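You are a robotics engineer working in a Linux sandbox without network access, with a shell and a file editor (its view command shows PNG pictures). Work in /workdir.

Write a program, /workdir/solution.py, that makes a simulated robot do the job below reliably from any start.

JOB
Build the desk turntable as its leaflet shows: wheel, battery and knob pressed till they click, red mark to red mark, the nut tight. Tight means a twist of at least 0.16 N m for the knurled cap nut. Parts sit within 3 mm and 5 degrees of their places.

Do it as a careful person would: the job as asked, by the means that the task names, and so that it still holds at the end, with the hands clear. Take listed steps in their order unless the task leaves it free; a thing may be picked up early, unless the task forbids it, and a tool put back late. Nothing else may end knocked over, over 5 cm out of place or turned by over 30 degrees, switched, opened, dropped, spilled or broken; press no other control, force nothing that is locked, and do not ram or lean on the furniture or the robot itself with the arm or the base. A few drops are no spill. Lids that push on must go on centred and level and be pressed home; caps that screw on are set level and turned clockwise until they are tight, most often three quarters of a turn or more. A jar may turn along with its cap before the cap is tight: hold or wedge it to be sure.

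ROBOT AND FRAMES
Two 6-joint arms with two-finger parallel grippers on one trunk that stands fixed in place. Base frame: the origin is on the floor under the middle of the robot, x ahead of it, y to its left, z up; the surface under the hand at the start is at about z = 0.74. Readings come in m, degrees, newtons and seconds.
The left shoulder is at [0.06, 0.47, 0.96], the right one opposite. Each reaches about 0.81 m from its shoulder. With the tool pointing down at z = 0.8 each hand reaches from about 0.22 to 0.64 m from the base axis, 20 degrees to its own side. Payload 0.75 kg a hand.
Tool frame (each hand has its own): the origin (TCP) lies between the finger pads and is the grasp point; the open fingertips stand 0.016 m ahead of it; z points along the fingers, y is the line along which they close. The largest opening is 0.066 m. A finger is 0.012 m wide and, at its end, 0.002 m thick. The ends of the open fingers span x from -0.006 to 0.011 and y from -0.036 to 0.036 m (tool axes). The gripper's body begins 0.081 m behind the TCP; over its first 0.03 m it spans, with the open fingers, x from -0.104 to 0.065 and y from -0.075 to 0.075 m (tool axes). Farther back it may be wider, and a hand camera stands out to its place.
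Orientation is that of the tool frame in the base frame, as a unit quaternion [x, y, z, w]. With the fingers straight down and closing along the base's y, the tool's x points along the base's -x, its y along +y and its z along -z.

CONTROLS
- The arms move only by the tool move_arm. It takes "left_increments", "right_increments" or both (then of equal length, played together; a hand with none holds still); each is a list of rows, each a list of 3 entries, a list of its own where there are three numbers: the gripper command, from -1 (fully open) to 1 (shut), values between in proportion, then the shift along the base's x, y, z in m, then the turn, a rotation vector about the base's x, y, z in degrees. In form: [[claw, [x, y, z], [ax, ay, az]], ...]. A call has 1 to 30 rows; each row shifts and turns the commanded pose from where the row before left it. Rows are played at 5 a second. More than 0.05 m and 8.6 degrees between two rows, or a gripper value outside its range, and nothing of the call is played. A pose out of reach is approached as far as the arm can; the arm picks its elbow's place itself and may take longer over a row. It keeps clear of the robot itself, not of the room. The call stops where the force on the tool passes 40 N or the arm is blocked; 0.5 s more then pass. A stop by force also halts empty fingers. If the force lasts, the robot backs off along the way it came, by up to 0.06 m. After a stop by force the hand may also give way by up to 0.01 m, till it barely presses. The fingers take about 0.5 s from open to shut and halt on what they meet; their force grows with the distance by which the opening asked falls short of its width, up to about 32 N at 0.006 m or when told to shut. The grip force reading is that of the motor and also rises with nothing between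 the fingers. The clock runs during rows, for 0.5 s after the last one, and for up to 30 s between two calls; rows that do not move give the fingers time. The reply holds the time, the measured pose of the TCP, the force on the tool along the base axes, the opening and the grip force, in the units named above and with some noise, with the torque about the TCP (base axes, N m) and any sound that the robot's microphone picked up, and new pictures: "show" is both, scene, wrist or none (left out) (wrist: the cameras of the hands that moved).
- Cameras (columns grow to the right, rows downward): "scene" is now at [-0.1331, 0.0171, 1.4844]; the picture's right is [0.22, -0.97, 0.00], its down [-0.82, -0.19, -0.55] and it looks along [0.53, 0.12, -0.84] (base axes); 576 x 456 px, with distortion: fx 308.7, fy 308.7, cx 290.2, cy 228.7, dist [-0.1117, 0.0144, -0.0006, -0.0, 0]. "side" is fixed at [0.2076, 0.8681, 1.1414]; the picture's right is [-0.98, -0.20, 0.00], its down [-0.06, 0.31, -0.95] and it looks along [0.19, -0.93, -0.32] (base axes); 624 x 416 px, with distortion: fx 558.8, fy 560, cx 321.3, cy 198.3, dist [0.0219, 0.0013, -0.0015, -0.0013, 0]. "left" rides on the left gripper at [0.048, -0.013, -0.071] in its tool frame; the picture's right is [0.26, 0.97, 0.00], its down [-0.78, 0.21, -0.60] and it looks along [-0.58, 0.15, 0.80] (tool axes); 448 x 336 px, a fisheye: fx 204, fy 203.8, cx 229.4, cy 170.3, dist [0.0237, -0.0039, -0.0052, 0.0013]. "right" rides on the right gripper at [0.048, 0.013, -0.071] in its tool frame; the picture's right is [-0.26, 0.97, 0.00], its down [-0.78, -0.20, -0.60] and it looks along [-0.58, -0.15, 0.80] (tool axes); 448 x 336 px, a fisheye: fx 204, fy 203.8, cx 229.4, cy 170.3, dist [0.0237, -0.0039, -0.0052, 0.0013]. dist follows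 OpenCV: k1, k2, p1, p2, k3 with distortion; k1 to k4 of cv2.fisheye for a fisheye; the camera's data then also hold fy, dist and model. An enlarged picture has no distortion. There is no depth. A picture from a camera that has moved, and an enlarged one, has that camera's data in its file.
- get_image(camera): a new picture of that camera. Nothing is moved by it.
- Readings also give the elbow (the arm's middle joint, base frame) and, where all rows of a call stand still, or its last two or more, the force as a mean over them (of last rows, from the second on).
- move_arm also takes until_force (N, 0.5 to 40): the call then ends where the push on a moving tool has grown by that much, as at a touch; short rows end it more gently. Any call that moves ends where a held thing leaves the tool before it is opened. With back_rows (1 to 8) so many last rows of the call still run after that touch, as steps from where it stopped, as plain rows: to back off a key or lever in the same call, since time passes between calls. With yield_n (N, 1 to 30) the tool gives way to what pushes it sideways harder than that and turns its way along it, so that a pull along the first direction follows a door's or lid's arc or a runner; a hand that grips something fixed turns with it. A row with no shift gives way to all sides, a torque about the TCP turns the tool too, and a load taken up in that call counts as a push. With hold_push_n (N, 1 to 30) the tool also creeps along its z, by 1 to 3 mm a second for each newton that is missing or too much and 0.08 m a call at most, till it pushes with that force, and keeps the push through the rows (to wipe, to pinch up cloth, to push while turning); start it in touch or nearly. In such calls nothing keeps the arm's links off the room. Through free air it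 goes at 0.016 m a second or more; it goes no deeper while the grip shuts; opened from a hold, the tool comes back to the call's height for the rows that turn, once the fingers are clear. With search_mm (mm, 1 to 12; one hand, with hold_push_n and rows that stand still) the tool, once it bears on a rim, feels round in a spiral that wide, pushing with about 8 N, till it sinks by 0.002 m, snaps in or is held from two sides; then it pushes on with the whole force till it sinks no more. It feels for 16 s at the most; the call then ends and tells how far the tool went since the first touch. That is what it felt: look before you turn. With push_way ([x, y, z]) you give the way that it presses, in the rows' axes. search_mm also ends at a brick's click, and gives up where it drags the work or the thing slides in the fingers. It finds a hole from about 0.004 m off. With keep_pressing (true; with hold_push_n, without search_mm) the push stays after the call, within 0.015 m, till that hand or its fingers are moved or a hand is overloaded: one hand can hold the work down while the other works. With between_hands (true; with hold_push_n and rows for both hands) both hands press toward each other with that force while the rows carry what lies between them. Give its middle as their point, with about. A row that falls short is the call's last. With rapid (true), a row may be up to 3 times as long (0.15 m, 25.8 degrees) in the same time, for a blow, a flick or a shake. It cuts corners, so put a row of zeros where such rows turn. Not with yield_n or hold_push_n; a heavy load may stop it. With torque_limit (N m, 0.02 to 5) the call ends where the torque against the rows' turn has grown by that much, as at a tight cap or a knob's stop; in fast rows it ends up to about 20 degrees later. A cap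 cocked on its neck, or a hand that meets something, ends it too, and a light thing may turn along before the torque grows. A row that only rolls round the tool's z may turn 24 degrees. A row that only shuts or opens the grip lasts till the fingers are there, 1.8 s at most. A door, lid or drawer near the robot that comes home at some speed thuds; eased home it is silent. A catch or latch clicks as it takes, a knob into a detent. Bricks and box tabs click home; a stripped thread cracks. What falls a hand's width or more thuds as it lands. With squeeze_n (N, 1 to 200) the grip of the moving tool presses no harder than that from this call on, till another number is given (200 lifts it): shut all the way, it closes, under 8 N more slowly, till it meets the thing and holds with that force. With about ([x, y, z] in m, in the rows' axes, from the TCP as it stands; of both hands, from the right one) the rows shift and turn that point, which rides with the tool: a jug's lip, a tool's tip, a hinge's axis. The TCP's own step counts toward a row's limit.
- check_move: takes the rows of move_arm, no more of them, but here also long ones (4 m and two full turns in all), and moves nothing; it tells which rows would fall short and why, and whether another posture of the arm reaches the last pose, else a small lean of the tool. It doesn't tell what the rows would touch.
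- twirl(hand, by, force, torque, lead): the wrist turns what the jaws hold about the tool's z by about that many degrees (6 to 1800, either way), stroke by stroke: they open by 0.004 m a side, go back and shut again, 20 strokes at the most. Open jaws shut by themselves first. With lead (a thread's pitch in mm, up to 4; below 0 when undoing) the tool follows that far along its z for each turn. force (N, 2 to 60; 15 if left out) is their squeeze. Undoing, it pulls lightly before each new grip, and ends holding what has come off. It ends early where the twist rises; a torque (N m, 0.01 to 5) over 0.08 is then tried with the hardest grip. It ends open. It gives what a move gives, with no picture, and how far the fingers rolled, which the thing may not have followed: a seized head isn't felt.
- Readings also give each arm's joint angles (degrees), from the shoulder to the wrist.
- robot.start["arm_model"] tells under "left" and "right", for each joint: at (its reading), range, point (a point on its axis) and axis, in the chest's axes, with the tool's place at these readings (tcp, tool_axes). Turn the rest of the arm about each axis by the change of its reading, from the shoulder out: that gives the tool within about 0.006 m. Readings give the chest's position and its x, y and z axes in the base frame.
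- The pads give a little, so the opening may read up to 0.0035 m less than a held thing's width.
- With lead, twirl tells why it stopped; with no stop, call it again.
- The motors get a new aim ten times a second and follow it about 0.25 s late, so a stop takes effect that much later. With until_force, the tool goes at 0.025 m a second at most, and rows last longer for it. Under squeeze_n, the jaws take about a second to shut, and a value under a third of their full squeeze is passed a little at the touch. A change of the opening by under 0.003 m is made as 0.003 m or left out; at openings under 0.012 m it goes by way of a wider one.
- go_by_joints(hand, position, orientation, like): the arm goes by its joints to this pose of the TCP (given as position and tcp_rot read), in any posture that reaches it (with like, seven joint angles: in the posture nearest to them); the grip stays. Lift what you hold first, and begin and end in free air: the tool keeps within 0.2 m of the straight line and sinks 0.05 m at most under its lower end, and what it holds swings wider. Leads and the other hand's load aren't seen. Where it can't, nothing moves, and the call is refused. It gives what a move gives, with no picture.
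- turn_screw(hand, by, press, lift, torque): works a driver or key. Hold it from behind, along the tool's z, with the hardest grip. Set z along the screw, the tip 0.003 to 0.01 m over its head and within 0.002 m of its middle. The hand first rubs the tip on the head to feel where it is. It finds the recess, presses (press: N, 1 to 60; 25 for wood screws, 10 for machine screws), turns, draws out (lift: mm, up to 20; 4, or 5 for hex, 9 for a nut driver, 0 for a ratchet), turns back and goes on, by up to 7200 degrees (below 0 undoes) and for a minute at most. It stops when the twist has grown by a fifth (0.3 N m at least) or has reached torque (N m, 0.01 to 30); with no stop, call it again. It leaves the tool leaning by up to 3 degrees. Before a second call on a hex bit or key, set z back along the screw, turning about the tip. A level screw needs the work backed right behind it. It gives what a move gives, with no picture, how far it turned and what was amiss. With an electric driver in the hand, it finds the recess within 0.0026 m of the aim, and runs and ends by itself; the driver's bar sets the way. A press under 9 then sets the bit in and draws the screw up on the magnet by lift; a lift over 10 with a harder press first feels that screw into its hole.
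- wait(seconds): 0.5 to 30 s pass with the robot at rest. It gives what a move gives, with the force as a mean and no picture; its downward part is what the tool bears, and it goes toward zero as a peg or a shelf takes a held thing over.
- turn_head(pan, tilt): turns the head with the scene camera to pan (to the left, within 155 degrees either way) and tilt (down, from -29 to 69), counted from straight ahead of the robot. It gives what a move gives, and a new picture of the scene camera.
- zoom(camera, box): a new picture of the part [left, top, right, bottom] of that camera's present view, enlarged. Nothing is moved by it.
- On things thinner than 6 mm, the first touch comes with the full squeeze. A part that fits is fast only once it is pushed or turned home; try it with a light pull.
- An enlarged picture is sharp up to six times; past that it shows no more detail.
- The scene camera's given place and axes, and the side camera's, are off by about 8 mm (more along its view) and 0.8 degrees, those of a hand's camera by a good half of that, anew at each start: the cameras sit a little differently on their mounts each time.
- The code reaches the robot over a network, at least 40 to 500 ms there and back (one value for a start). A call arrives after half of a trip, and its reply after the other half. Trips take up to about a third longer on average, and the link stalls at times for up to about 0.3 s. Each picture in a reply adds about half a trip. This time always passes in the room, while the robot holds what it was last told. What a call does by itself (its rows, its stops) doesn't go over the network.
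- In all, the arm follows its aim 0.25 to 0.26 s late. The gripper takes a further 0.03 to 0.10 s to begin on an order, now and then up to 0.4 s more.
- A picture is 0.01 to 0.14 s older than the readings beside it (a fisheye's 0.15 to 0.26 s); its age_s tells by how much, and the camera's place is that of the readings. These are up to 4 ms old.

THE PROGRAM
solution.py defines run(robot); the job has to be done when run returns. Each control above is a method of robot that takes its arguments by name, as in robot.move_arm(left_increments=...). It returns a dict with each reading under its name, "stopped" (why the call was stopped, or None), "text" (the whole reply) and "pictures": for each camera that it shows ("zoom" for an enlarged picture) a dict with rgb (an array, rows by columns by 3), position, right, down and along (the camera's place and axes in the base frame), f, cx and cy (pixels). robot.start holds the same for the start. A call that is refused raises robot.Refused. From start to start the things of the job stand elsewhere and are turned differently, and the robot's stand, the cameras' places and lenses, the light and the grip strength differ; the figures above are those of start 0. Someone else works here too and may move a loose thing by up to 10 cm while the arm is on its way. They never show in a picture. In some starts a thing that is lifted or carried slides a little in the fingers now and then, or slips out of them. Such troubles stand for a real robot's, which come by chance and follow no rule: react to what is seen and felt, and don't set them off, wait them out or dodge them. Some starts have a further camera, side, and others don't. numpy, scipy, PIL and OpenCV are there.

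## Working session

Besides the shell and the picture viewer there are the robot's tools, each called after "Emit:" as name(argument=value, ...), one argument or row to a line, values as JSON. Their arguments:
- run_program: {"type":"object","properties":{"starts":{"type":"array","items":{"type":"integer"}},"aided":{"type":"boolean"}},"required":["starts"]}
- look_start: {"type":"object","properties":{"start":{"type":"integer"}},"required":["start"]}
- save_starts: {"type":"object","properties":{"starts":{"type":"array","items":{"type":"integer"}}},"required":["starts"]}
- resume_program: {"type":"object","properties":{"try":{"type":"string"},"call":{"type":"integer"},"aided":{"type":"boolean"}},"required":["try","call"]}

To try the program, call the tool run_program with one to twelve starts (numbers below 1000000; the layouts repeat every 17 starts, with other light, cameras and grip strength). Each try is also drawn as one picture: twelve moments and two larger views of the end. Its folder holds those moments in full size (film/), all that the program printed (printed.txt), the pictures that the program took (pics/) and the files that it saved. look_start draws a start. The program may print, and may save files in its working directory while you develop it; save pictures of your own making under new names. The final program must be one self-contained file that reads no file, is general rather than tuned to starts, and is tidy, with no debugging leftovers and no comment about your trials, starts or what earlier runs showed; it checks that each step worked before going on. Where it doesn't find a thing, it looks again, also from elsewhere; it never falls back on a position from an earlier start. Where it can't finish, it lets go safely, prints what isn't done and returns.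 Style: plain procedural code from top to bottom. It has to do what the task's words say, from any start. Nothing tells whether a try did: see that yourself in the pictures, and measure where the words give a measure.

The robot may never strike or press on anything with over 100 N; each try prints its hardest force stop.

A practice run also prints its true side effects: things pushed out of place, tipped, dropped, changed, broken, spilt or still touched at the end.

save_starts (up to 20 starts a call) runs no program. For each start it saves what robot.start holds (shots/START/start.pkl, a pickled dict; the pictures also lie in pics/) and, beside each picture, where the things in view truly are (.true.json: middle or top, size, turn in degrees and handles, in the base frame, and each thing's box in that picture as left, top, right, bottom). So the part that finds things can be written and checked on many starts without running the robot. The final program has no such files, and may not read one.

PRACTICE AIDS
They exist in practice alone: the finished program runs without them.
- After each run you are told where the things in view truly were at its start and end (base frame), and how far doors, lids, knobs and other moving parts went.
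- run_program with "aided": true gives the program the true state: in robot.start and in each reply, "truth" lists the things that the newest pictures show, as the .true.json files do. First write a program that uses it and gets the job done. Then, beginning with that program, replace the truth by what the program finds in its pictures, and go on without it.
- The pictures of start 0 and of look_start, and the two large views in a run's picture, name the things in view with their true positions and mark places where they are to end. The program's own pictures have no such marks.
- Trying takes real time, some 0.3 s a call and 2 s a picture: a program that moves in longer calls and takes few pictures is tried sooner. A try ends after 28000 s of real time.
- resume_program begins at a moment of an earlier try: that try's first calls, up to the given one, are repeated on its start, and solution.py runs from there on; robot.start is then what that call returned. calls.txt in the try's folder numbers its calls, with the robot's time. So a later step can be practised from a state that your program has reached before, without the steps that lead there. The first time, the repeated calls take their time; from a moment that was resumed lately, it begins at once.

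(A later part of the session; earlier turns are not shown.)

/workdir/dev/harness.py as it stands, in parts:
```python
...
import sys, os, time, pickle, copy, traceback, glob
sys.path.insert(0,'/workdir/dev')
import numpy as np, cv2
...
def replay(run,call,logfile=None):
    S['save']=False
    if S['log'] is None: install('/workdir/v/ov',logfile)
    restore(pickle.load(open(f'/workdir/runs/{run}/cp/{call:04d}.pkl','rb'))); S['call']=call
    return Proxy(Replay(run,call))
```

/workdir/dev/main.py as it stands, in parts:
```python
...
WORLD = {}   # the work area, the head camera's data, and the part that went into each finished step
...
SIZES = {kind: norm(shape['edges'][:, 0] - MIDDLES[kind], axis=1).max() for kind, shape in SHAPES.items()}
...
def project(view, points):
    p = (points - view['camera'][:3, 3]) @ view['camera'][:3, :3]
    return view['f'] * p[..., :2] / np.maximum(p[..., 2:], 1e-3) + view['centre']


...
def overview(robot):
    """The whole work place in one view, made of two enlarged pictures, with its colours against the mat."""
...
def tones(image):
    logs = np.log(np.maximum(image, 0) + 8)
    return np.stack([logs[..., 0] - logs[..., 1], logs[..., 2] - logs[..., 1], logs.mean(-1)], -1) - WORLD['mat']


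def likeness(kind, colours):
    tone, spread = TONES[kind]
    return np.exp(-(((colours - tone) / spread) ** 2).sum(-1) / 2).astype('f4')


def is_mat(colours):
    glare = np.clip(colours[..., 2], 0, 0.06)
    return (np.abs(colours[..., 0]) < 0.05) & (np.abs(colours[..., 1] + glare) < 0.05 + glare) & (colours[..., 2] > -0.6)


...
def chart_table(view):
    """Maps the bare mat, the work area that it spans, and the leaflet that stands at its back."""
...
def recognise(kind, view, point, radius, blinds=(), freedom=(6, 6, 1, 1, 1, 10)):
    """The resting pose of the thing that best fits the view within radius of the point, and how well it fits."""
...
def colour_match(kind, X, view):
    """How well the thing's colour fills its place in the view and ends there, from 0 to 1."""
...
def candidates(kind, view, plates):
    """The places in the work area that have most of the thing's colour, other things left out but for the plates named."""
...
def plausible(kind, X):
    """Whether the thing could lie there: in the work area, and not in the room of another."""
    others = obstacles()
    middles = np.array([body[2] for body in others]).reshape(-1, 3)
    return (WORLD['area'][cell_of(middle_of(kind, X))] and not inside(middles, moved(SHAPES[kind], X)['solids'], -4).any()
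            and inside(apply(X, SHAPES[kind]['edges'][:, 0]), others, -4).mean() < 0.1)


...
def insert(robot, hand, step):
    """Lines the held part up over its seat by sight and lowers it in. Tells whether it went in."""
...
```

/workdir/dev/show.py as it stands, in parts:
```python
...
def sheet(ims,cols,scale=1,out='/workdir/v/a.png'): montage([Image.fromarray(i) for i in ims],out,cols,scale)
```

View /workdir/v/a.png

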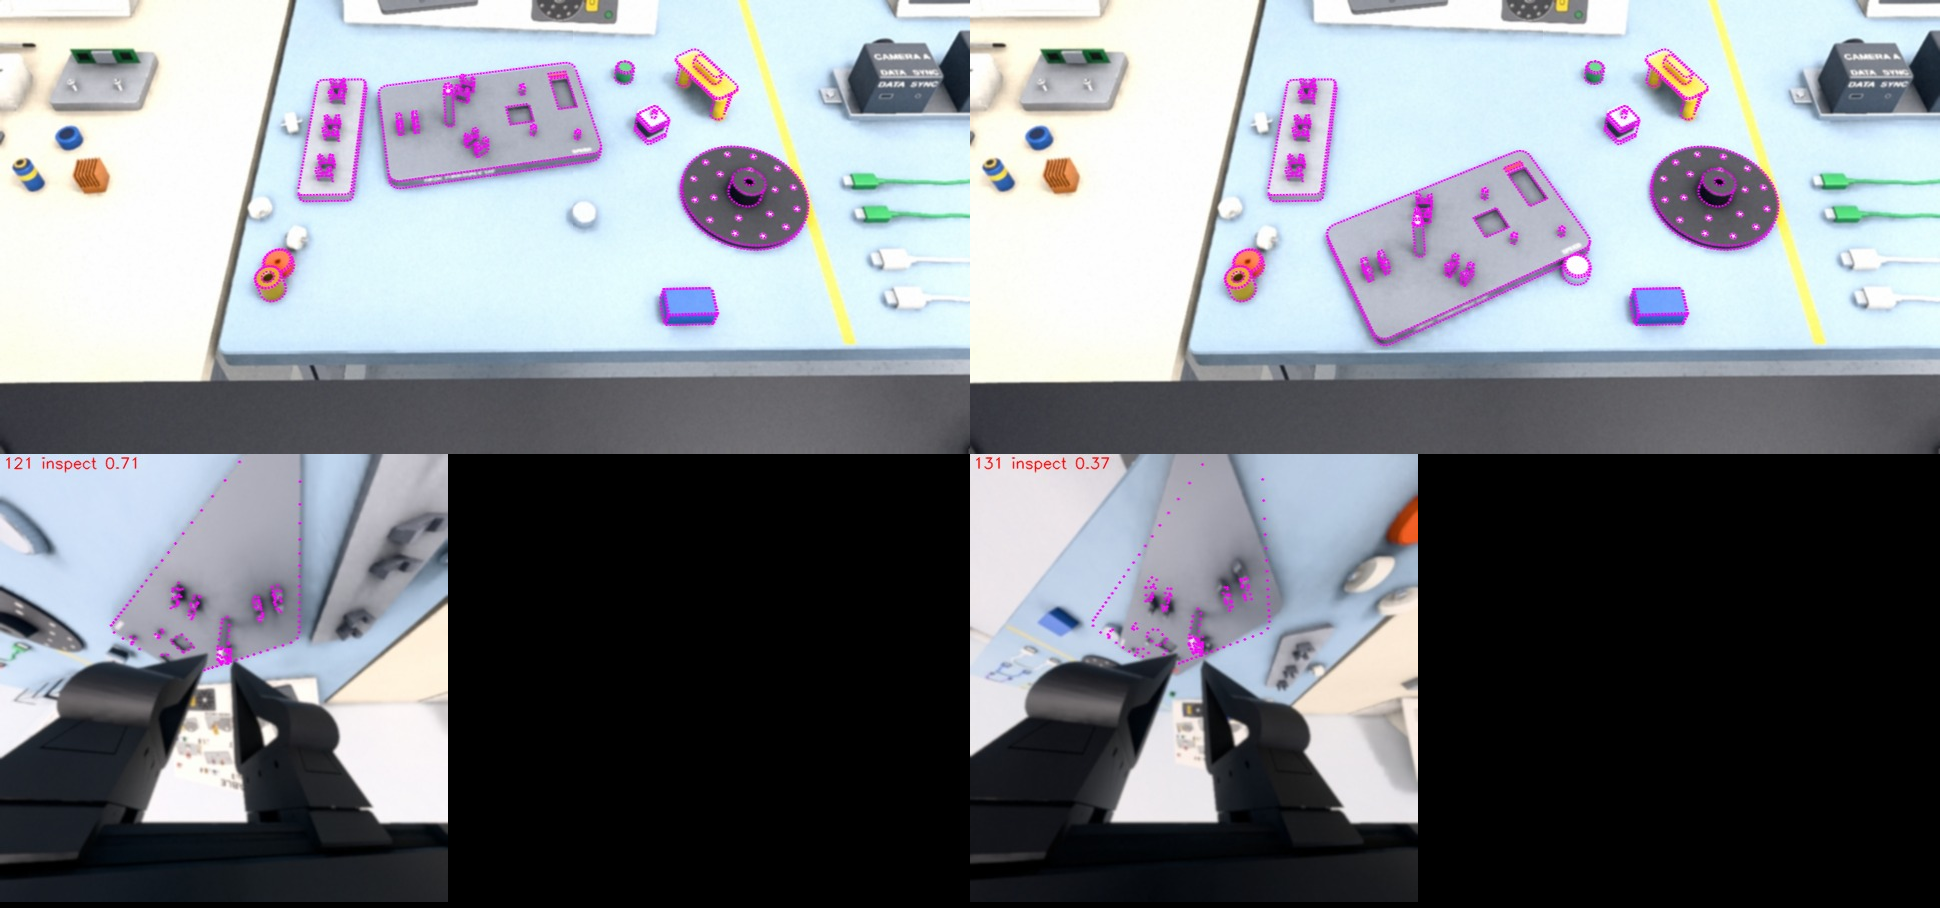

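```bash
cd /workdir && cat > rp.py <<'E'
import sys,pickle,numpy as np
def load(run):
    R={}
    with open(f'/workdir/runs/{run}/replies.pkl','rb') as f:
        try:
            while True: c,name,k,r=pickle.load(f); R[c]=(name,k,r)
        except EOFError: pass
    return R
if __name__=='__main__':
    R=load(sys.argv[1])
    for c in range(int(sys.argv[2]),int(sys.argv[3])+1):
        name,k,r=R[c]
        if name=='zoom':
            if len(sys.argv)>4: print(c,[(t['centre'],t['yaw'],t['tilt'],{a:b for a,b in t.items() if a not in('name','centre','yaw','tilt','size','foot_top_z','box')}) for t in r.get('truth',[]) if any(a in t['name'] for a in sys.argv[4:])])
            continue
        h=k.get('hand') or [a for a in k if 'incr' in a][0].split('_')[0]
        print(c,name,r['time_s'],np.round(np.array(r[h+'_position'])*1000,1),r[h+'_wrist_force'],r[h+'_wrist_torque'],r[h+'_gripper_width'],r[h+'_grasp_force'],r['stopped'] or '',r.get('sound',''))
E
python3 rp.py 010_start9 336 347 wheel motor; python3 rp.py 010_start9 388 402 nut;  python3 -c "
from rp import *
R=load('010_start9'); print(R[339][2]['text'], R[339][2].keys()); print(set(k for c in R for k in R[c][2]))"; ./lg 010_start9 228 249 glide;./lg 010_start9 309 338 glide; ./mo 4 1 runs/010_start9/ov/{0152,0153,0162,0225,0226,0304,0305,0347,0361,0362,0374,0387}_{find_held,find_base}.jpg 2>/dev/null || ./mo 4 1 $(ls runs/010_start9/ov/{0152,0153,0162,0225,0226,0304,0305,0347,0361,0362,0374,0387}_*)
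```

```text
336 move_arm 596.1 [ 381.1 -132.   808.7] [1.0, 0.9, 0.2] [-0.02, -0.01, 0.03] 0.0288 30.1  
337 move_arm 598.5 [ 379.8 -131.6  798.3] [-0.8, -0.7, 3.8] [-0.1, 0.18, 0.01] 0.0288 29.9  
338 move_arm 600.1 [ 380.5 -130.8  798.2] [-3.5, -3.5, 4.7] [-0.06, -0.02, 0.06] 0.0288 30.0  
339 move_arm 602.1 [ 380.  -131.   797.8] [3.3, 2.9, 14.9] [0.14, -0.17, 0.01] 0.0288 30.2  
340 move_arm 604.0 [ 380.3 -130.8  798.2] [-1.7, -2.0, 1.1] [-0.01, 0.02, 0.0] 0.0288 29.2  
341 move_arm 606.6 [ 379.3 -131.9  796.8] [8.5, 9.5, 20.4] [0.07, -0.14, 0.02] 0.0288 30.0  
342 move_arm 608.6 [ 379.3 -131.8  797. ] [-1.1, -0.8, -2.5] [0.16, -0.12, -0.03] 0.0288 30.7  
343 move_arm 612.0 [ 377.4 -134.2  795.4] [10.4, 9.6, 22.4] [0.2, -0.32, -0.04] 0.0288 29.9  
344 move_arm 614.2 [ 377.3 -135.2  794.7] [-1.9, -2.9, -2.0] [0.16, -0.18, -0.04] 0.0281 29.9  
345 move_arm 615.9 [ 376.9 -134.3  795.1] [0.9, 1.4, 0.1] [-0.11, 0.02, 0.04] 0.0442 0.0  
346 move_arm 618.1 [ 378.2 -135.2  838.9] [0.3, -0.1, -4.5] [0.13, -0.1, -0.03] 0.0442 0.0  
347 [([0.383, -0.133, 0.768], -166.0, 0, {}), ([0.603, -0.193, 0.768], -59.0, 0, {}), ([0.383, -0.133, 0.786], -73.0, 0, {})]
388 [([0.362, -0.051, 0.843], 14.0, 1, {})]
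389 move_arm 692.0 [365.2 -48.6 843.5] [0.4, 1.3, 1.6] [-0.07, 0.08, -0.02] 0.0269 30.0  
390 move_arm 693.6 [365.3 -48.2 845.9] [-1.3, -3.1, -3.6] [0.19, -0.06, 0.02] 0.0269 30.2  
391 move_arm 696.1 [363.8 -48.7 840. ] [-1.3, 1.4, 12.3] [-0.25, 0.16, 0.0] 0.0269 30.1  
392 move_arm 697.7 [363.5 -49.5 848.9] [-0.5, -0.9, -4.5] [0.18, -0.09, -0.02] 0.0269 29.8  
393 [([0.362, -0.051, 0.837], 16.0, 1, {})]
394 [([0.362, -0.051, 0.837], 16.0, 1, {})]
395 move_arm 700.1 [361.  -50.6 846.4] [-5.4, -5.7, 0.5] [0.13, -0.14, 0.01] 0.0269 30.0  
396 move_arm 701.7 [360.7 -51.6 845. ] [1.5, 1.9, 1.6] [-0.17, 0.02, 0.02] 0.0269 29.8  
397 move_arm 703.3 [361.2 -52.1 844.5] [-4.7, -5.6, 0.2] [0.12, -0.12, 0.0] 0.0269 29.6  
398 move_arm 704.9 [362.  -51.5 845.9] [-4.4, -5.6, 0.2] [0.15, -0.16, 0.02] 0.0269 29.3  
399 move_arm 707.2 [360.8 -51.7 839.8] [-2.7, -3.1, 15.4] [-0.33, 0.15, 0.01] 0.0269 29.8  
400 move_arm 708.8 [362.3 -51.6 847.8] [0.1, -0.8, -3.3] [0.18, -0.07, 0.0] 0.0269 29.5  
401 [([0.361, -0.053, 0.836], 19.0, 1, {})]
402 [([0.361, -0.052, 0.836], 19.0, 1, {})]
time_s: 602.1
left_position: [0.3112, 0.4916, 1.032]
left_tcp_rot: [-0.043, 0.999, 0.0, -0.008]
left_wrist_force: [0.4, 0.4, -1.5]
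left_mean force: [0.79, 0.06, -0.04]
left_wrist_torque: [-0.04, -0.02, 0.02]
left_gripper_width: 0.0437
left_grasp_force: 0.0
left_joint angles: [-4.9, -19.3, 0.0, 115.2, 0.0, 85.0, -0.1]
left_elbow: [0.0169, 0.4658, 1.263]
right_position: [0.38, -0.131, 0.7978]
right_tcp_rot: [-0.54, 0.828, 0.068, 0.135]
right_wrist_force: [3.3, 2.9, 14.9]
right_mean force: [2.81, 2.64, 14.69]
right_wrist_torque: [0.14, -0.17, 0.01]
right_gripper_width: 0.0288
right_grasp_force: 30.2
right_joint angles: [44.7, 27.9, 0.0, 106.2, 9.1, 29.4, -28.8]
right_elbow: [0.1967, -0.334, 1.197]
right joints allow a turn about the tool's z of: [200.0, -140.0]
chest position: [-0.0002, 0.0001, 0.96]
chest axes: [[1.0, 0.0, 0.0002], [0.0, 1.0, -0.0001], [-0.0002, 0.0001, 1.0]]
head pan, tilt: [-0.1, 49.9] dict_keys(['stopped', 'text', 'time_s', 'left_position', 'left_tcp_rot', 'left_wrist_force', 'left_mean force', 'left_wrist_torque', 'left_gripper_width', 'left_grasp_force', 'left_joint angles', 'left_elbow', 'right_position', 'right_tcp_rot', 'right_wrist_force', 'right_mean force', 'right_wrist_torque', 'right_gripper_width', 'right_grasp_force', 'right_joint angles', 'right_elbow', "right joints allow a turn about the tool's z of", 'chest position', 'chest axes', 'head pan, tilt', 'truth', 'pictures'])
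{'6.39 times; it has an f, cx and cy of its own', '1.90 times; it has an f, cx and cy of its own', '1.29 times; it has an f, cx and cy of its own', 'text', '4.13 times; it has an f, cx and cy of its own', '2.02 times; it has an f, cx and cy of its own', 'chest axes', '2.74 times; it has an f, cx and cy of its own', '6.42 times; it has an f, cx and cy of its own', '1.71 times; it has an f, cx and cy of its own', 'left_tcp_rot', '1.22 times; it has an f, cx and cy of its own', '0.94 times; it has an f, cx and cy of its own', '4.80 times; it has an f, cx and cy of its own', 'left_gripper_width', 'time_s', '1.77 times; it has an f, cx and cy of its own', '0.51 times; it has an f, cx and cy of its own', '2.34 times; it has an f, cx and cy of its own', '0.63 times; it has an f, cx and cy of its own', 'truth', '4.19 times; it has an f, cx and cy of its own', '1.18 times; it has an f, cx and cy of its own', '1.23 times; it has an f, cx and cy of its own', 'left_position', '2.00 times; it has an f, cx and cy of its own', '2.07 times; it has an f, cx and cy of its own', '1.20 times; it has an f, cx and cy of its own', '6.26 times; it has an f, cx and cy of its own', "right joints allow a turn about the tool's z of", 'right_wrist_torque', 'pictures', '3.52 times; it has an f, cx and cy of its own', '4.17 times; it has an f, cx and cy of its own', '6.27 times; it has an f, cx and cy of its own', 'left_elbow', 'right_tcp_rot', '1.00 times; it has an f, cx and cy of its own', '4.12 times; it has an f, cx and cy of its own', 'right_position', '7.20 times; it has an f, cx and cy of its own', '1.09 times; it has an f, cx and cy of its own', '1.99 times; it has an f, cx and cy of its own', '6.43 times; it has an f, cx and cy of its own', '2.75 times; it has an f, cx and cy of its own', '1.04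 times; it has an f, cx and cy of its own', '4.07 times; it has an f, cx and cy of its own', '4.50 times; it has an f, cx and cy of its own', '2.08 times; it has an f, cx and cy of its own', '2.19 times; it has an f, cx and cy of its own', 'heard', 'left_grasp_force', 'left_joint angles', '0.90 times; it has an f, cx and cy of its own', '6.13 times; it has an f, cx and cy of its own', '6.35 times; it has an f, cx and cy of its own', '6.29 times; it has an f, cx and cy of its own', '1.51 times; it has an f, cx and cy of its own', '4.56 times; it has an f, cx and cy of its own', 'left_wrist_torque', '0.66 times; it has an f, cx and cy of its own', '6.37 times; it has an f, cx and cy of its own', '1.24 times; it has an f, cx and cy of its own', '2.52 times; it has an f, cx and cy of its own', '1.16 times; it has an f, cx and cy of its own', '2.25 times; it has an f, cx and cy of its own', '4.11 times; it has an f, cx and cy of its own', '0.91 times; it has an f, cx and cy of its own', '3.99 times; it has an f, cx and cy of its own', '0.92 times; it has an f, cx and cy of its own', '5.52 times; it has an f, cx and cy of its own', '1.68 times; it has an f, cx and cy of its own', 'stopped', 'right_elbow', '2.05 times; it has an f, cx and cy of its own', 'right_gripper_width', "left joints allow a turn about the tool's z of", '6.28 times; it has an f, cx and cy of its own', '1.06 times; it has an f, cx and cy of its own', '4.10 times; it has an f, cx and cy of its own', 'chest position', '6.33 times; it has an f, cx and cy of its own', '1.69 times; it has an f, cx and cy of its own', '0.64 times; it has an f, cx and cy of its own', '7.46 times; it has an f, cx and cy of its own', 'right_mean force', 'head pan, tilt', 'right_wrist_force', '7.23 times; it has an f, cx and cy of its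 own', '6.52 times; it has an f, cx and cy of its own', '4.45 times; it has an f, cx and cy of its own', '1.74 times; it has an f, cx and cy of its own', '1.27 times; it has an f, cx and cy of its own', 'left_wrist_force', '1.70 times; it has an f, cx and cy of its own', '0.93 times; it has an f, cx and cy of its own', '1.97 times; it has an f, cx and cy of its own', '7.34 times; it has an f, cx and cy of its own', '1.21 times; it has an f, cx and cy of its own', '4.47 times; it has an f, cx and cy of its own', '7.12 times; it has an f, cx and cy of its own', '1.17 times; it has an f, cx and cy of its own', '6.18 times; it has an f, cx and cy of its own', 'left_mean force', '6.51 times; it has an f, cx and cy of its own', '2.51 times; it has an f, cx and cy of its own', 'right_grasp_force', 'right_joint angles'}
228 = glide err[ 0.1 -0.9 -1.9 -0.1 0.1 -0. ] F[ 7. 6.6 -5.3]
229 = glide err[ 0.8 -0.1 1.4 0.1 -0.2 -0. ] F[ 5.1 4.4 -4. ]
230 = glide err[ 0.7 0.4 0.7 0.2 -0.1 -0.1] F[-8.2 -7.3 -0.4]
231 = glide err[ 0. 0.1 0. -0. -0.2 -0. ] F[-1.4 -2.2 -0.9]
232 = glide err[ 1.2 1.4 6.7 0.3 -0.4 -0.4] F[-0.2 -1.1 13. ]
233 = glide err[-1.3 -0.8 -1.3 -0. 0.4 0.2] F[ 0.5 0.5 -4.6]
236 = glide err[-2. -1. -1.1 -0.2 0.3 0.1] F[-3.6 -3. 0.7]
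237 = glide err[-0. 1.4 0.7 0.2 -0.1 0.1] F[-6.5 -4.5 -1.4]
238 = glide err[-0.6 0.4 -0.2 0.1 -0.1 -0. ] F[-0.7 -0.9 -1.5]
239 = glide err[-0.1 0.6 0.6 0.2 -0.1 -0.1] F[-7.3 -7.4 -0.1]
240 = glide err[ 1.4 1.7 6.9 0.2 -0.2 0.1] F[-7.7 -7.3 9.3]
241 = glide err[-1.1 -0.7 -1.6 -0.3 0.2 -0.3] F[ 8.3 6.8 -4.6]
244 = glide err[-1.3 -0.3 -1.1 -0.4 0.5 -0.2] F[-6.8 -5.3 2.1]
245 = glide err[-0.1 0. -0.6 -0. 0.2 0.3] F[ 2.1 2.7 -4.8]
246 = glide err[-0.4 -0.6 0.3 -0.1 0.2 -0. ] F[-5.3 -3.5 1.9]
247 = glide err[ 0.3 -0.2 0.6 -0.2 -0. 0.1] F[-8.6 -6.3 -1.6]
309 = glide err[ 0.6 -1. -0.6 -0.1 -0. -0.4] F[ 4.3 3.7 -1.2]
310 = glide err[-0.6 -0.5 0.1 -0.1 0.3 0. ] F[-3.1 -1.3 -2.3]
311 = glide err[-0.1 -0.1 0.3 -0.1 0.1 -0. ] F[ 1.1 0. -0.4]
312 = glide err[ 0.4 1.2 5.8 0.4 -0.4 -0.3] F[-3.1 -1.7 9.9]
313 = glide err[-1. 0.2 -0.6 -0. 0.1 0.1] F[ 0.1 0.3 -4.5]
316 = glide err[-0.5 -1.1 -0.5 -0. -0.2 -0.1] F[0.3 0.9 2.8]
317 = glide err[ 1.3 1.2 0.9 -0.1 0. 0.1] F[-3.7 -4.8 1.1]
318 = glide err[-0.7 -0.9 -1.1 0.2 -0.1 -0.1] F[ 5.3 5.1 -2.7]
319 = glide err[ 0. 0.1 0.5 0.2 -0.2 -0. ] F[-3.2 -4.2 -1.4]
320 = glide err[ 1.9 2.2 6.5 0.5 -0.7 -0. ] F[-3. -4.4 12.1]
321 = glide err[-0.6 0.8 -0.9 -0.1 0.2 0.3] F[-0.1 0.6 -4.6]
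324 = glide err[-0.9 0.3 -0.4 -0.3 0.3 0.1] F[ 4.8 4.9 -3.5]
325 = glide err[-0.5 0.4 -0.2 -0.2 0.1 0. ] F[ 5.3 5.2 -2.5]
326 = glide err[-0.3 0.6 -0.5 -0. -0.1 0. ] F[ 3.9 3.8 -1.3]
327 = glide err[-0.2 0.5 -0.3 -0. -0.1 0. ] F[ 1.4 1.3 -3. ]
328 = glide err[ 1.2 1.2 6.3 0.5 -0.5 0. ] F[-3.4 -3.2 10.4]
329 = glide err[ 0.4 -0.4 0.9 0.2 -0.4 0.2] F[ 0.3 0.7 -4.4]
332 = glide err[ 1. 1.5 1.3 0.4 -0.1 0.2] F[-4. -3.4 2.3]
333 = glide err[-0.5 -1.3 -0.4 -0.3 0.2 0.2] F[ 1.1 1.5 -0.4]
334 = glide err[ 0.6 -0.5 0.1 0.1 0. -0.4] F[-1.5 -1.1 -0.5]
335 = glide err[ 0.7 -0.1 0.3 0.1 -0.1 0. ] F[ 0.3 0.4 -1.5]
336 = glide err[ 0.6 -0.1 0.3 0.1 -0.1 0. ] F[1. 0.9 0.2]
337 = glide err[-0.6 0.2 -0. 0.1 0. -0.3] F[-0.8 -0.7 3.8]
338 = glide err[ 0.1 1. 1.8 0.1 -0.3 -0. ] F[-3.5 -3.5 4.7]
```

View /workdir/v/a.png

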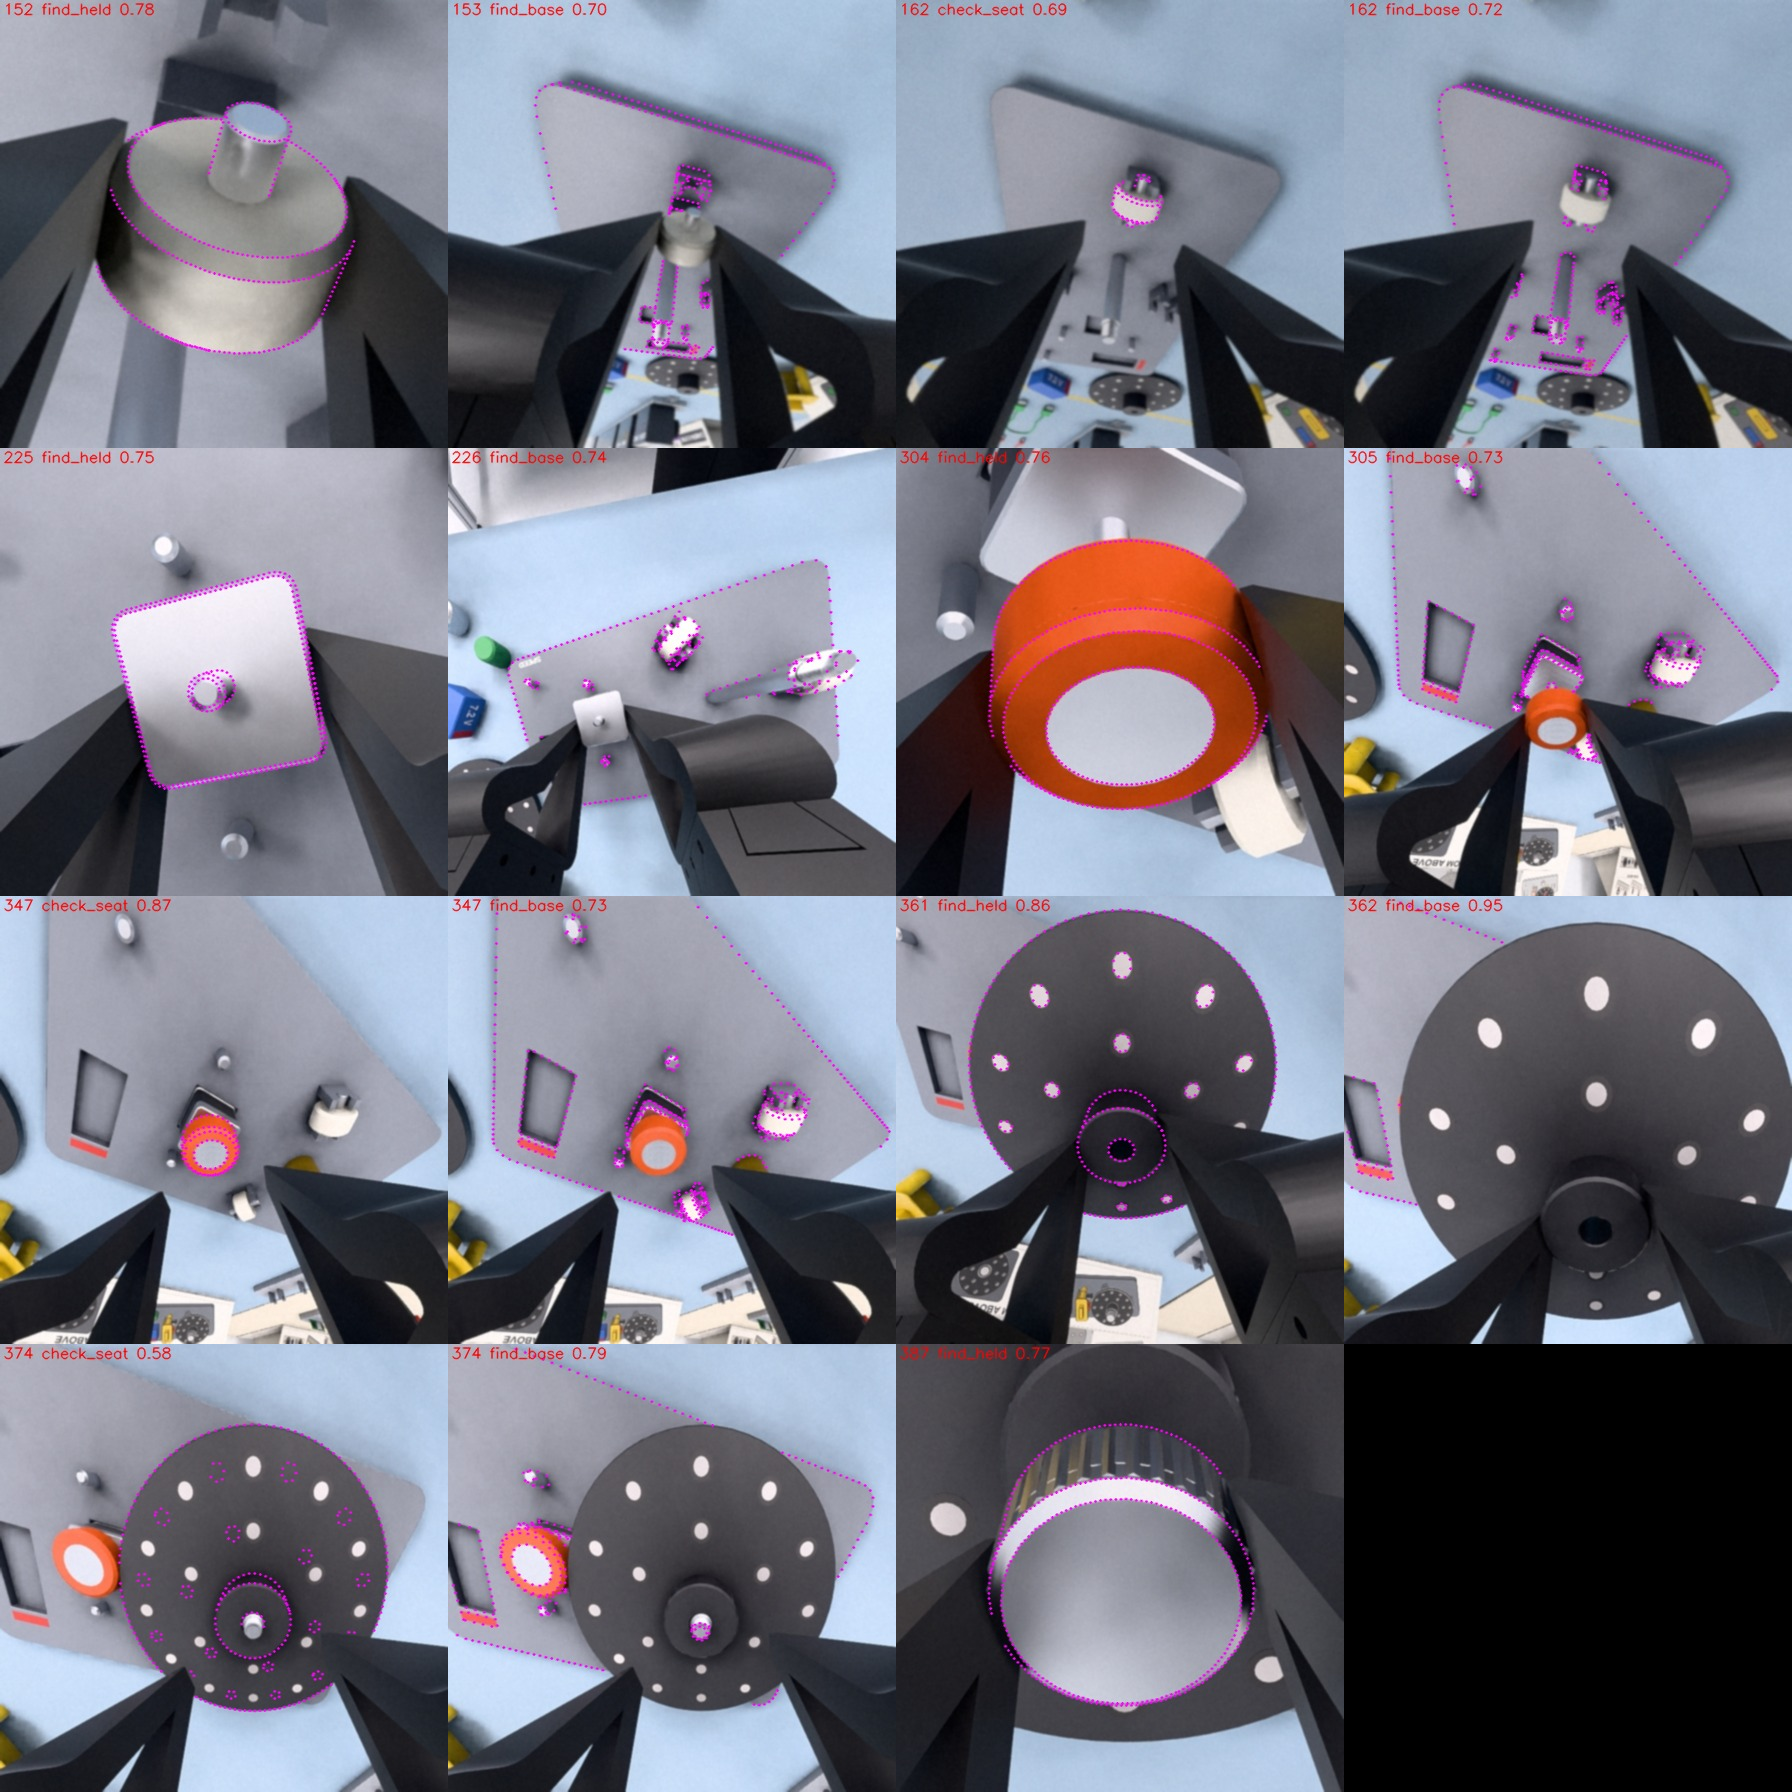

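```bash
cd /workdir && sed -i "s/r.get('sound','')/r.get('heard','')/" rp.py && python3 -c "
from rp import *
for run in ('010_start9','010_start12'):
  R=load(run)
  for c in R:
    if 'heard' in R[c][2]: print(run,c,repr(R[c][2]['heard']))
" ; cat > t13.py <<'E'
import sys; sys.path.insert(0,'/workdir/dev')
import harness as H; from show import *
r=H.replay('010_start12',116)
v=M.overview(r); M.chart_table(v); print(M.WORLD['mat'])
for t in ([386,203,752],[541,237,752],[415,253,752],[405,-104,750]):
    kind='roller' if t[1]>0 else 'nut'
    p=M.project(v,np.array(t,float)).astype(int); patch=v['image'][p[1]-4:p[1]+5,p[0]-4:p[0]+5]
    print(np.median(patch,(0,1)),np.round(np.median(M.tones(patch),(0,1))*100),M.likeness(kind,M.tones(patch)).mean())
for kind in ('roller','nut'):
  for p in M.candidates(kind,v,()):
    X,q=M.recognise(kind,v,p,0.6*M.SIZES[kind]); print(kind,p,round(q,2),round(M.colour_match(kind,X,v),2),M.plausible(kind,X))
im=img(v); L=M.likeness('roller',M.tones(v['image'])); L2=M.likeness('nut',M.tones(v['image']))
sheet([im,np.dstack([L,L2,M.is_mat(M.tones(v['image']))*0.4]).__mul__(255).astype('u1')],1,1)
E
ls runs/010_start12/cp | tr '\n' ' '; python3 t13.py
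```

```text
010_start9 341 'snap'
0003.pkl 0051.pkl 0075.pkl 0094.pkl 0114.pkl 0131.pkl 0137.pkl 0139.pkl 0141.pkl 0143.pkl 0145.pkl 0147.pkl 0149.pkl 0151.pkl 0153.pkl 0155.pkl 0157.pkl 0159.pkl 0161.pkl 0163.pkl 0165.pkl 0167.pkl 0169.pkl 0171.pkl 0173.pkl 0175.pkl 0177.pkl 0179.pkl 0181.pkl 0183.pkl 0185.pkl 0187.pkl 0189.pkl 0191.pkl 0193.pkl 0195.pkl 0197.pkl 0199.pkl 0201.pkl 0203.pkl Traceback (most recent call last):
  File "/workdir/t13.py", line 3, in <module>
    r=H.replay('010_start12',116)
  File "/workdir/dev/harness.py", line 138, in replay
    restore(pickle.load(open(f'/workdir/runs/{run}/cp/{call:04d}.pkl','rb'))); S['call']=call
                        ~~~~^^^^^^^^^^^^^^^^^^^^^^^^^^^^^^^^^^^^^^^^^^^^^^^
FileNotFoundError: [Errno 2] No such file or directory: '/workdir/runs/010_start12/cp/0116.pkl'
```

View /workdir/v/a.png

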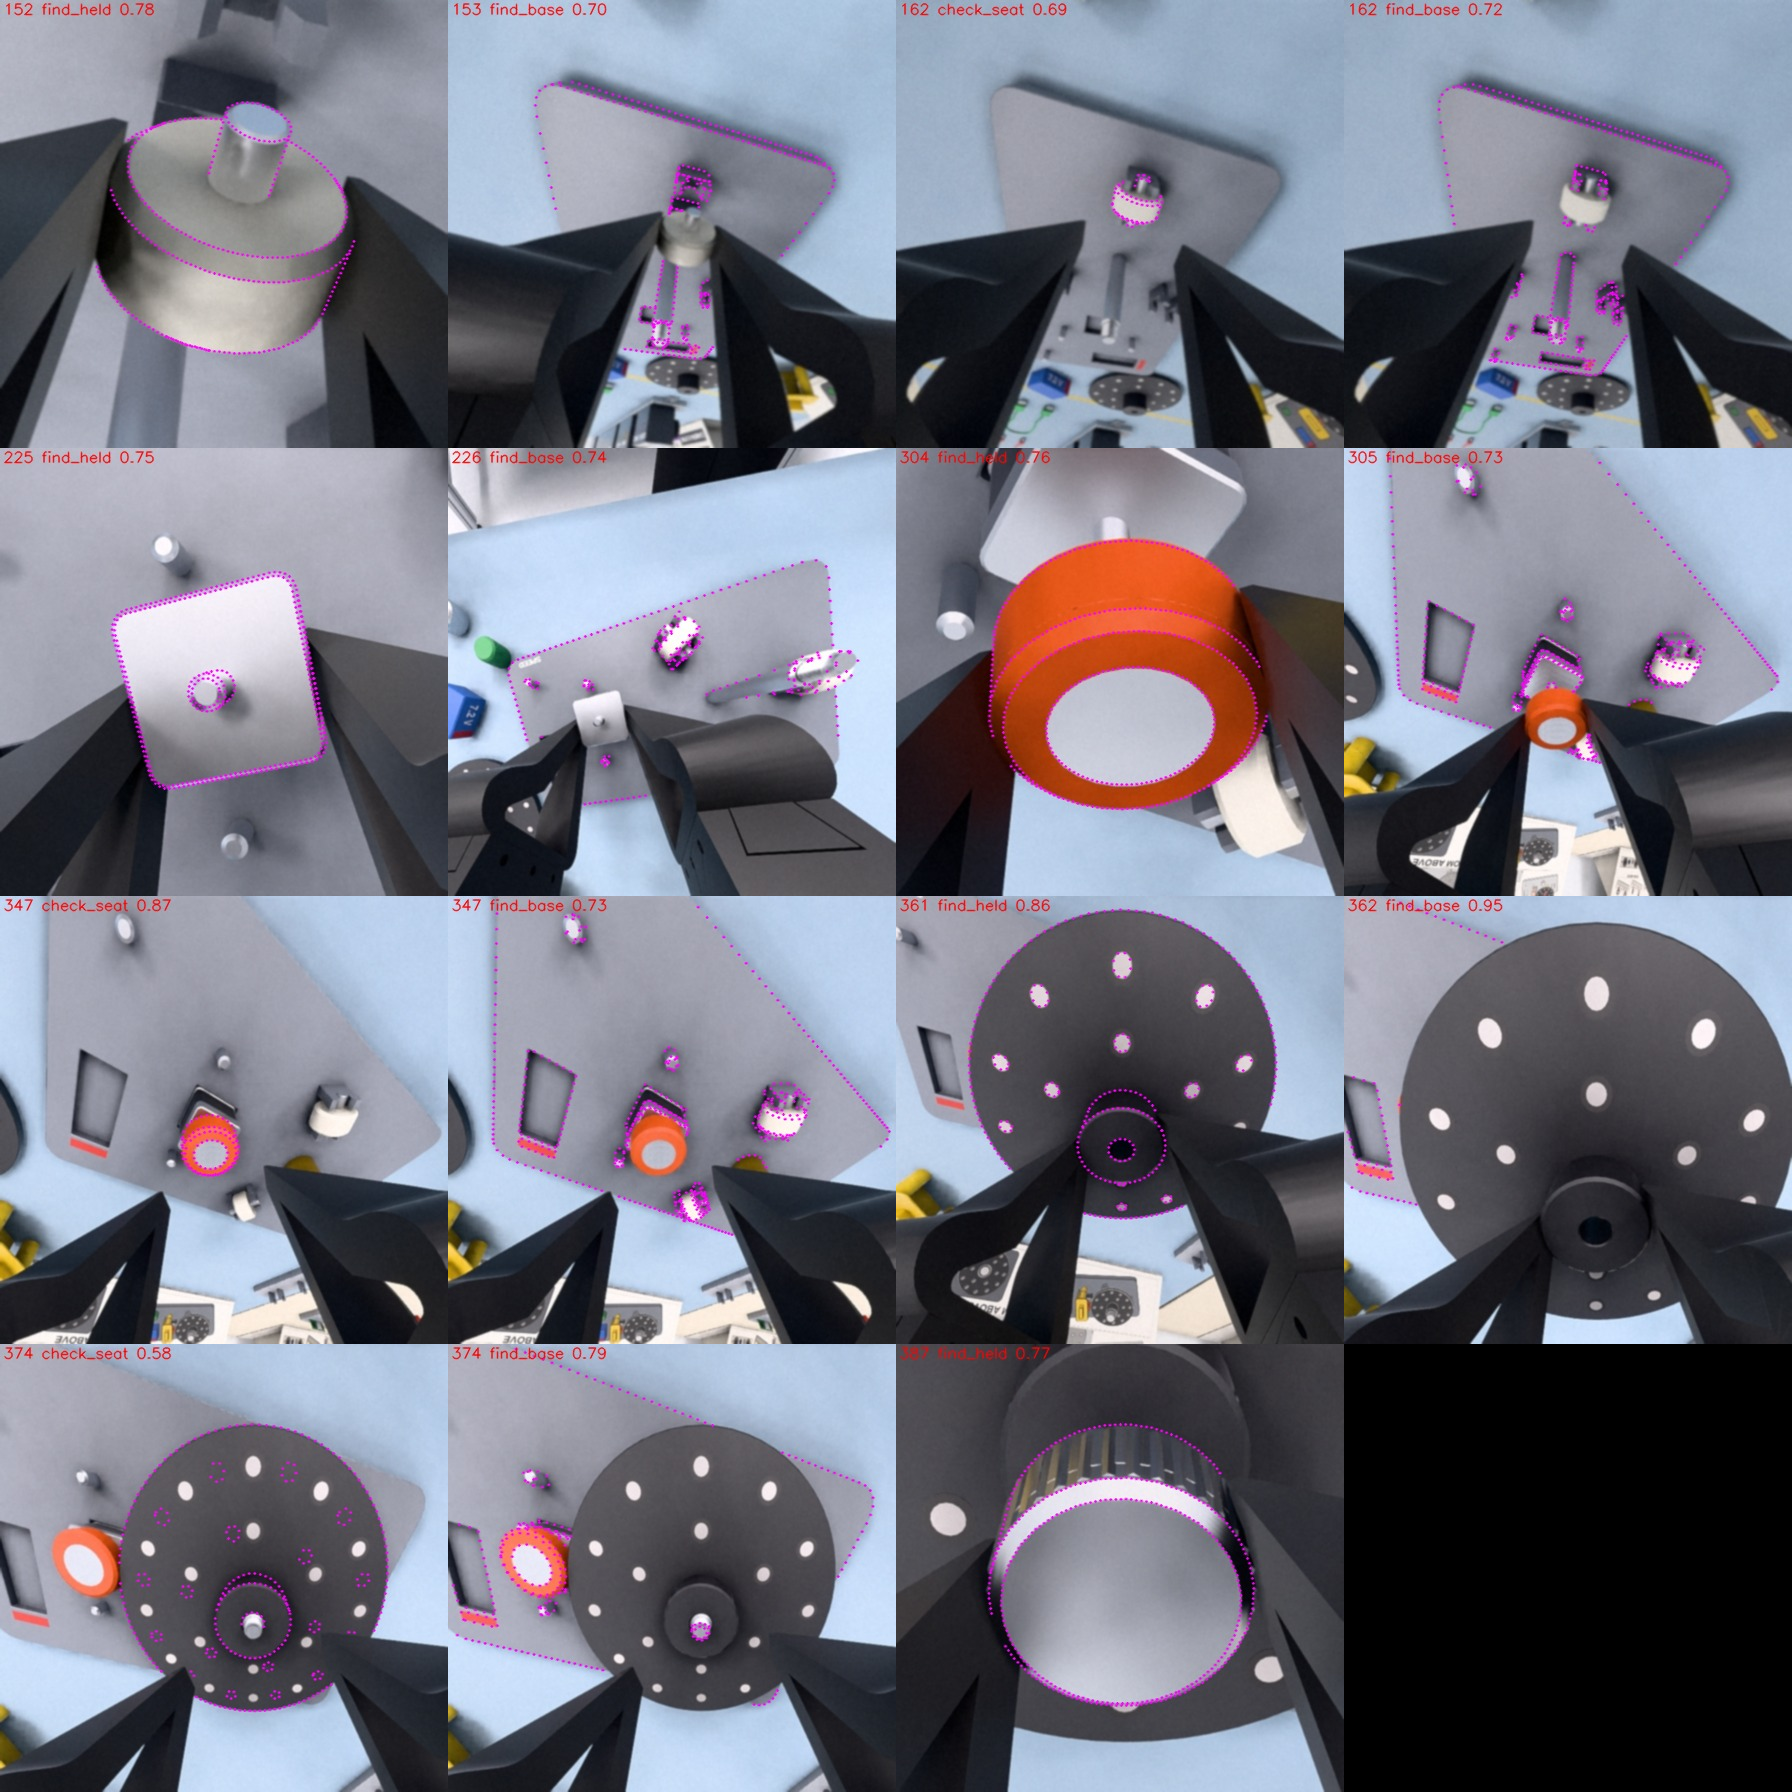

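```bash
cd /workdir && sed -i "s/r=H.replay('010_start12',116)/r=H.replay('010_start12',114); r.robot.n=116/" t13.py && python3 t13.py
```

```text
[ WARN:0@0.352] global loadsave.cpp:275 findDecoder imread_('/workdir/runs/010_start12/pics/117_zoom.png'): can't open/read file: check file path/integrity
Traceback (most recent call last):
  File "/workdir/t13.py", line 4, in <module>
    v=M.overview(r); M.chart_table(v); print(M.WORLD['mat'])
  File "/workdir/dev/harness.py", line 86, in ov2
    S['view']=ov(*a,**k); return S['view']
              ~~^^^^^^^^
  File "/workdir/dev/main.py", line 637, in overview
    view, other = [look(robot, 'scene', [400, y, TABLE], 245) for y in (215, -215)]
                   ~~~~^^^^^^^^^^^^^^^^^^^^^^^^^^^^^^^^^^^^^^
  File "/workdir/dev/main.py", line 508, in look
    return zoom(robot, camera, np.clip(edges, [0, 0, 40, 40], [width - 40, height - 40, width, height]))
  File "/workdir/dev/harness.py", line 82, in zoom2
    v=zoom(*a,**k); v['call']=S['call']; return v
  File "/workdir/dev/main.py", line 483, in zoom
    picture = robot.zoom(camera=camera, box=[int(edge) for edge in box])['pictures']['zoom']
              ~~~~~~~~~~^^^^^^^^^^^^^^^^^^^^^^^^^^^^^^^^^^^^^^^^^^^^^^^^
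  File "/workdir/dev/harness.py", line 15, in call
    try: r=getattr(s.robot,name)(**k)
           ~~~~~~~~~~~~~~~~~~~~~^^^^^
  File "/workdir/dev/harness.py", line 132, in call
    if name=='zoom': r['pictures']['zoom']['rgb']=cv2.imread(f'{s.run}/pics/{s.n:03d}_zoom.png')[...,::-1]
                                                  ~~~~~~~~~~~~~~~~~~~~~~~~~~~~~~~~~~~~~~~~~~~~~~^^^^^^^^^^
TypeError: 'NoneType' object is not subscriptable
```

```bash
cd /workdir && ls runs/010_start12/pics | grep png | tr '\n' ' '; echo; ls runs/010_start9/pics | wc -l; sed -n 112,122p runs/010_start12/calls.txt
```

```text
000_left.png 000_right.png 000_scene.png 000_side.png 003_scene.png 004_zoom.png 005_zoom.png 006_zoom.png 007_zoom.png 008_zoom.png 009_zoom.png 010_zoom.png 011_zoom.png 013_zoom.png 014_zoom.png 015_zoom.png 016_zoom.png 017_zoom.png 018_zoom.png 020_zoom.png 024_zoom.png 026_zoom.png 029_zoom.png 030_zoom.png 032_zoom.png 035_zoom.png 038_zoom.png 044_zoom.png 046_zoom.png 049_zoom.png 050_zoom.png 052_zoom.png 055_zoom.png 058_zoom.png 061_zoom.png 062_zoom.png 063_zoom.png 064_zoom.png 066_zoom.png 067_zoom.png 068_zoom.png 069_zoom.png 070_zoom.png 071_zoom.png 072_zoom.png 074_zoom.png 078_zoom.png 087_zoom.png 094_zoom.png 095_zoom.png 096_zoom.png 098_zoom.png 101_zoom.png 111_zoom.png 118_zoom.png 119_zoom.png 120_zoom.png 121_zoom.png 124_zoom.png 134_zoom.png 141_zoom.png 142_zoom.png 143_zoom.png 146_zoom.png 158_zoom.png 161_zoom.png 162_zoom.png 163_zoom.png 164_zoom.png 166_zoom.png 167_zoom.png 168_zoom.png 169_zoom.png 170_zoom.png 171_zoom.png 172_zoom.png 173_zoom.png 174_zoom.png 175_zoom.png 176_zoom.png 177_zoom.png 178_zoom.png 180_zoom.png 181_zoom.png 182_zoom.png 183_zoom.png 184_zoom.png 185_zoom.png 186_zoom.png 187_zoom.png 188_zoom.png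 189_zoom.png 190_zoom.png 191_zoom.png 192_zoom.png 194_zoom.png 195_zoom.png 196_zoom.png 197_zoom.png 198_zoom.png 199_zoom.png 200_zoom.png 201_zoom.png 202_zoom.png 203_zoom.png 204_zoom.png 205_zoom.png 206_zoom.png 208_zoom.png 209_zoom.png 210_zoom.png 211_zoom.png 212_zoom.png 213_zoom.png 214_zoom.png 215_zoom.png 216_zoom.png 217_zoom.png 218_zoom.png 219_zoom.png 220_zoom.png 221_zoom.png 223_zoom.png 224_zoom.png 225_zoom.png 226_zoom.png 227_zoom.png 228_zoom.png 229_zoom.png 230_zoom.png 231_zoom.png 232_zoom.png 233_zoom.png 234_zoom.png 235_zoom.png 236_zoom.png 238_zoom.png 
280
112 189.4 s move_arm
113 191.4 s move_arm
114 193.5 s move_arm
115 195.3 s move_arm
116 197.4 s go_by_joints
117 197.6 s zoom
118 197.9 s zoom
119 200.2 s zoom
120 205.9 s move_arm
121 206.1 s zoom
122 208.0 s move_arm
```

```bash
cd /workdir && python3 - <<'E'
p='dev/harness.py'; s=open(p).read()
s=s.replace("""cv2.imread(f'{s.run}/pics/{s.n:03d}_zoom.png')[...,::-1]""","""cv2.imread(s.files[s.n])[...,::-1]""")
s=s.replace("""            except EOFError: pass
    def __getattr__(s,name):
        def call(**k):
            s.n+=1""","""            except EOFError: pass
        fs=sorted(glob.glob(s.run+'/pics/*_zoom.png'),key=lambda f:int(f.split('/')[-1].split('_')[0])); cs=[c for c in s.R if s.R[c][0]=='zoom']
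        s.files=dict(zip(cs,fs[len(fs)-len(cs):]))
    def __getattr__(s,name):
        def call(**k):
            s.n+=1""")
open(p,'w').write(s)
E
python3 t13.py
```

```text
[-0.1   0.03  5.51]
[252.71 253.26 253.85] [10. -3.  5.] 0.051127158
[253.94 254.43 254.49] [10. -3.  5.] 0.055215083
[254.32 254.2  254.12] [10. -3.  5.] 0.08108619
[250.92 253.89 253.51] [ 9. -3.  5.] 0.8388761
roller [410. 250. 752.] 0.65 0.19 True
roller [370. 204. 752.] 0.66 0.16 True
roller [720. -16. 752.] 0.37 0.0 True
roller [744. -18. 752.] 0.09 0.0 True
roller [710. -90. 752.] 0.67 0.0 True
roller [718. -42. 752.] 0.35 0.0 True
nut [722. -16. 752.] 0.22 0.44 True
nut [744. -20. 752.] 0.15 0.18 True
nut [720. -42. 752.] 0.34 0.3 True
nut [736. 174. 752.] 0.5 0.59 True
nut [722.  12. 752.] 0.34 0.4 True
nut [728.  72. 752.] 0.38 0.59 True
```

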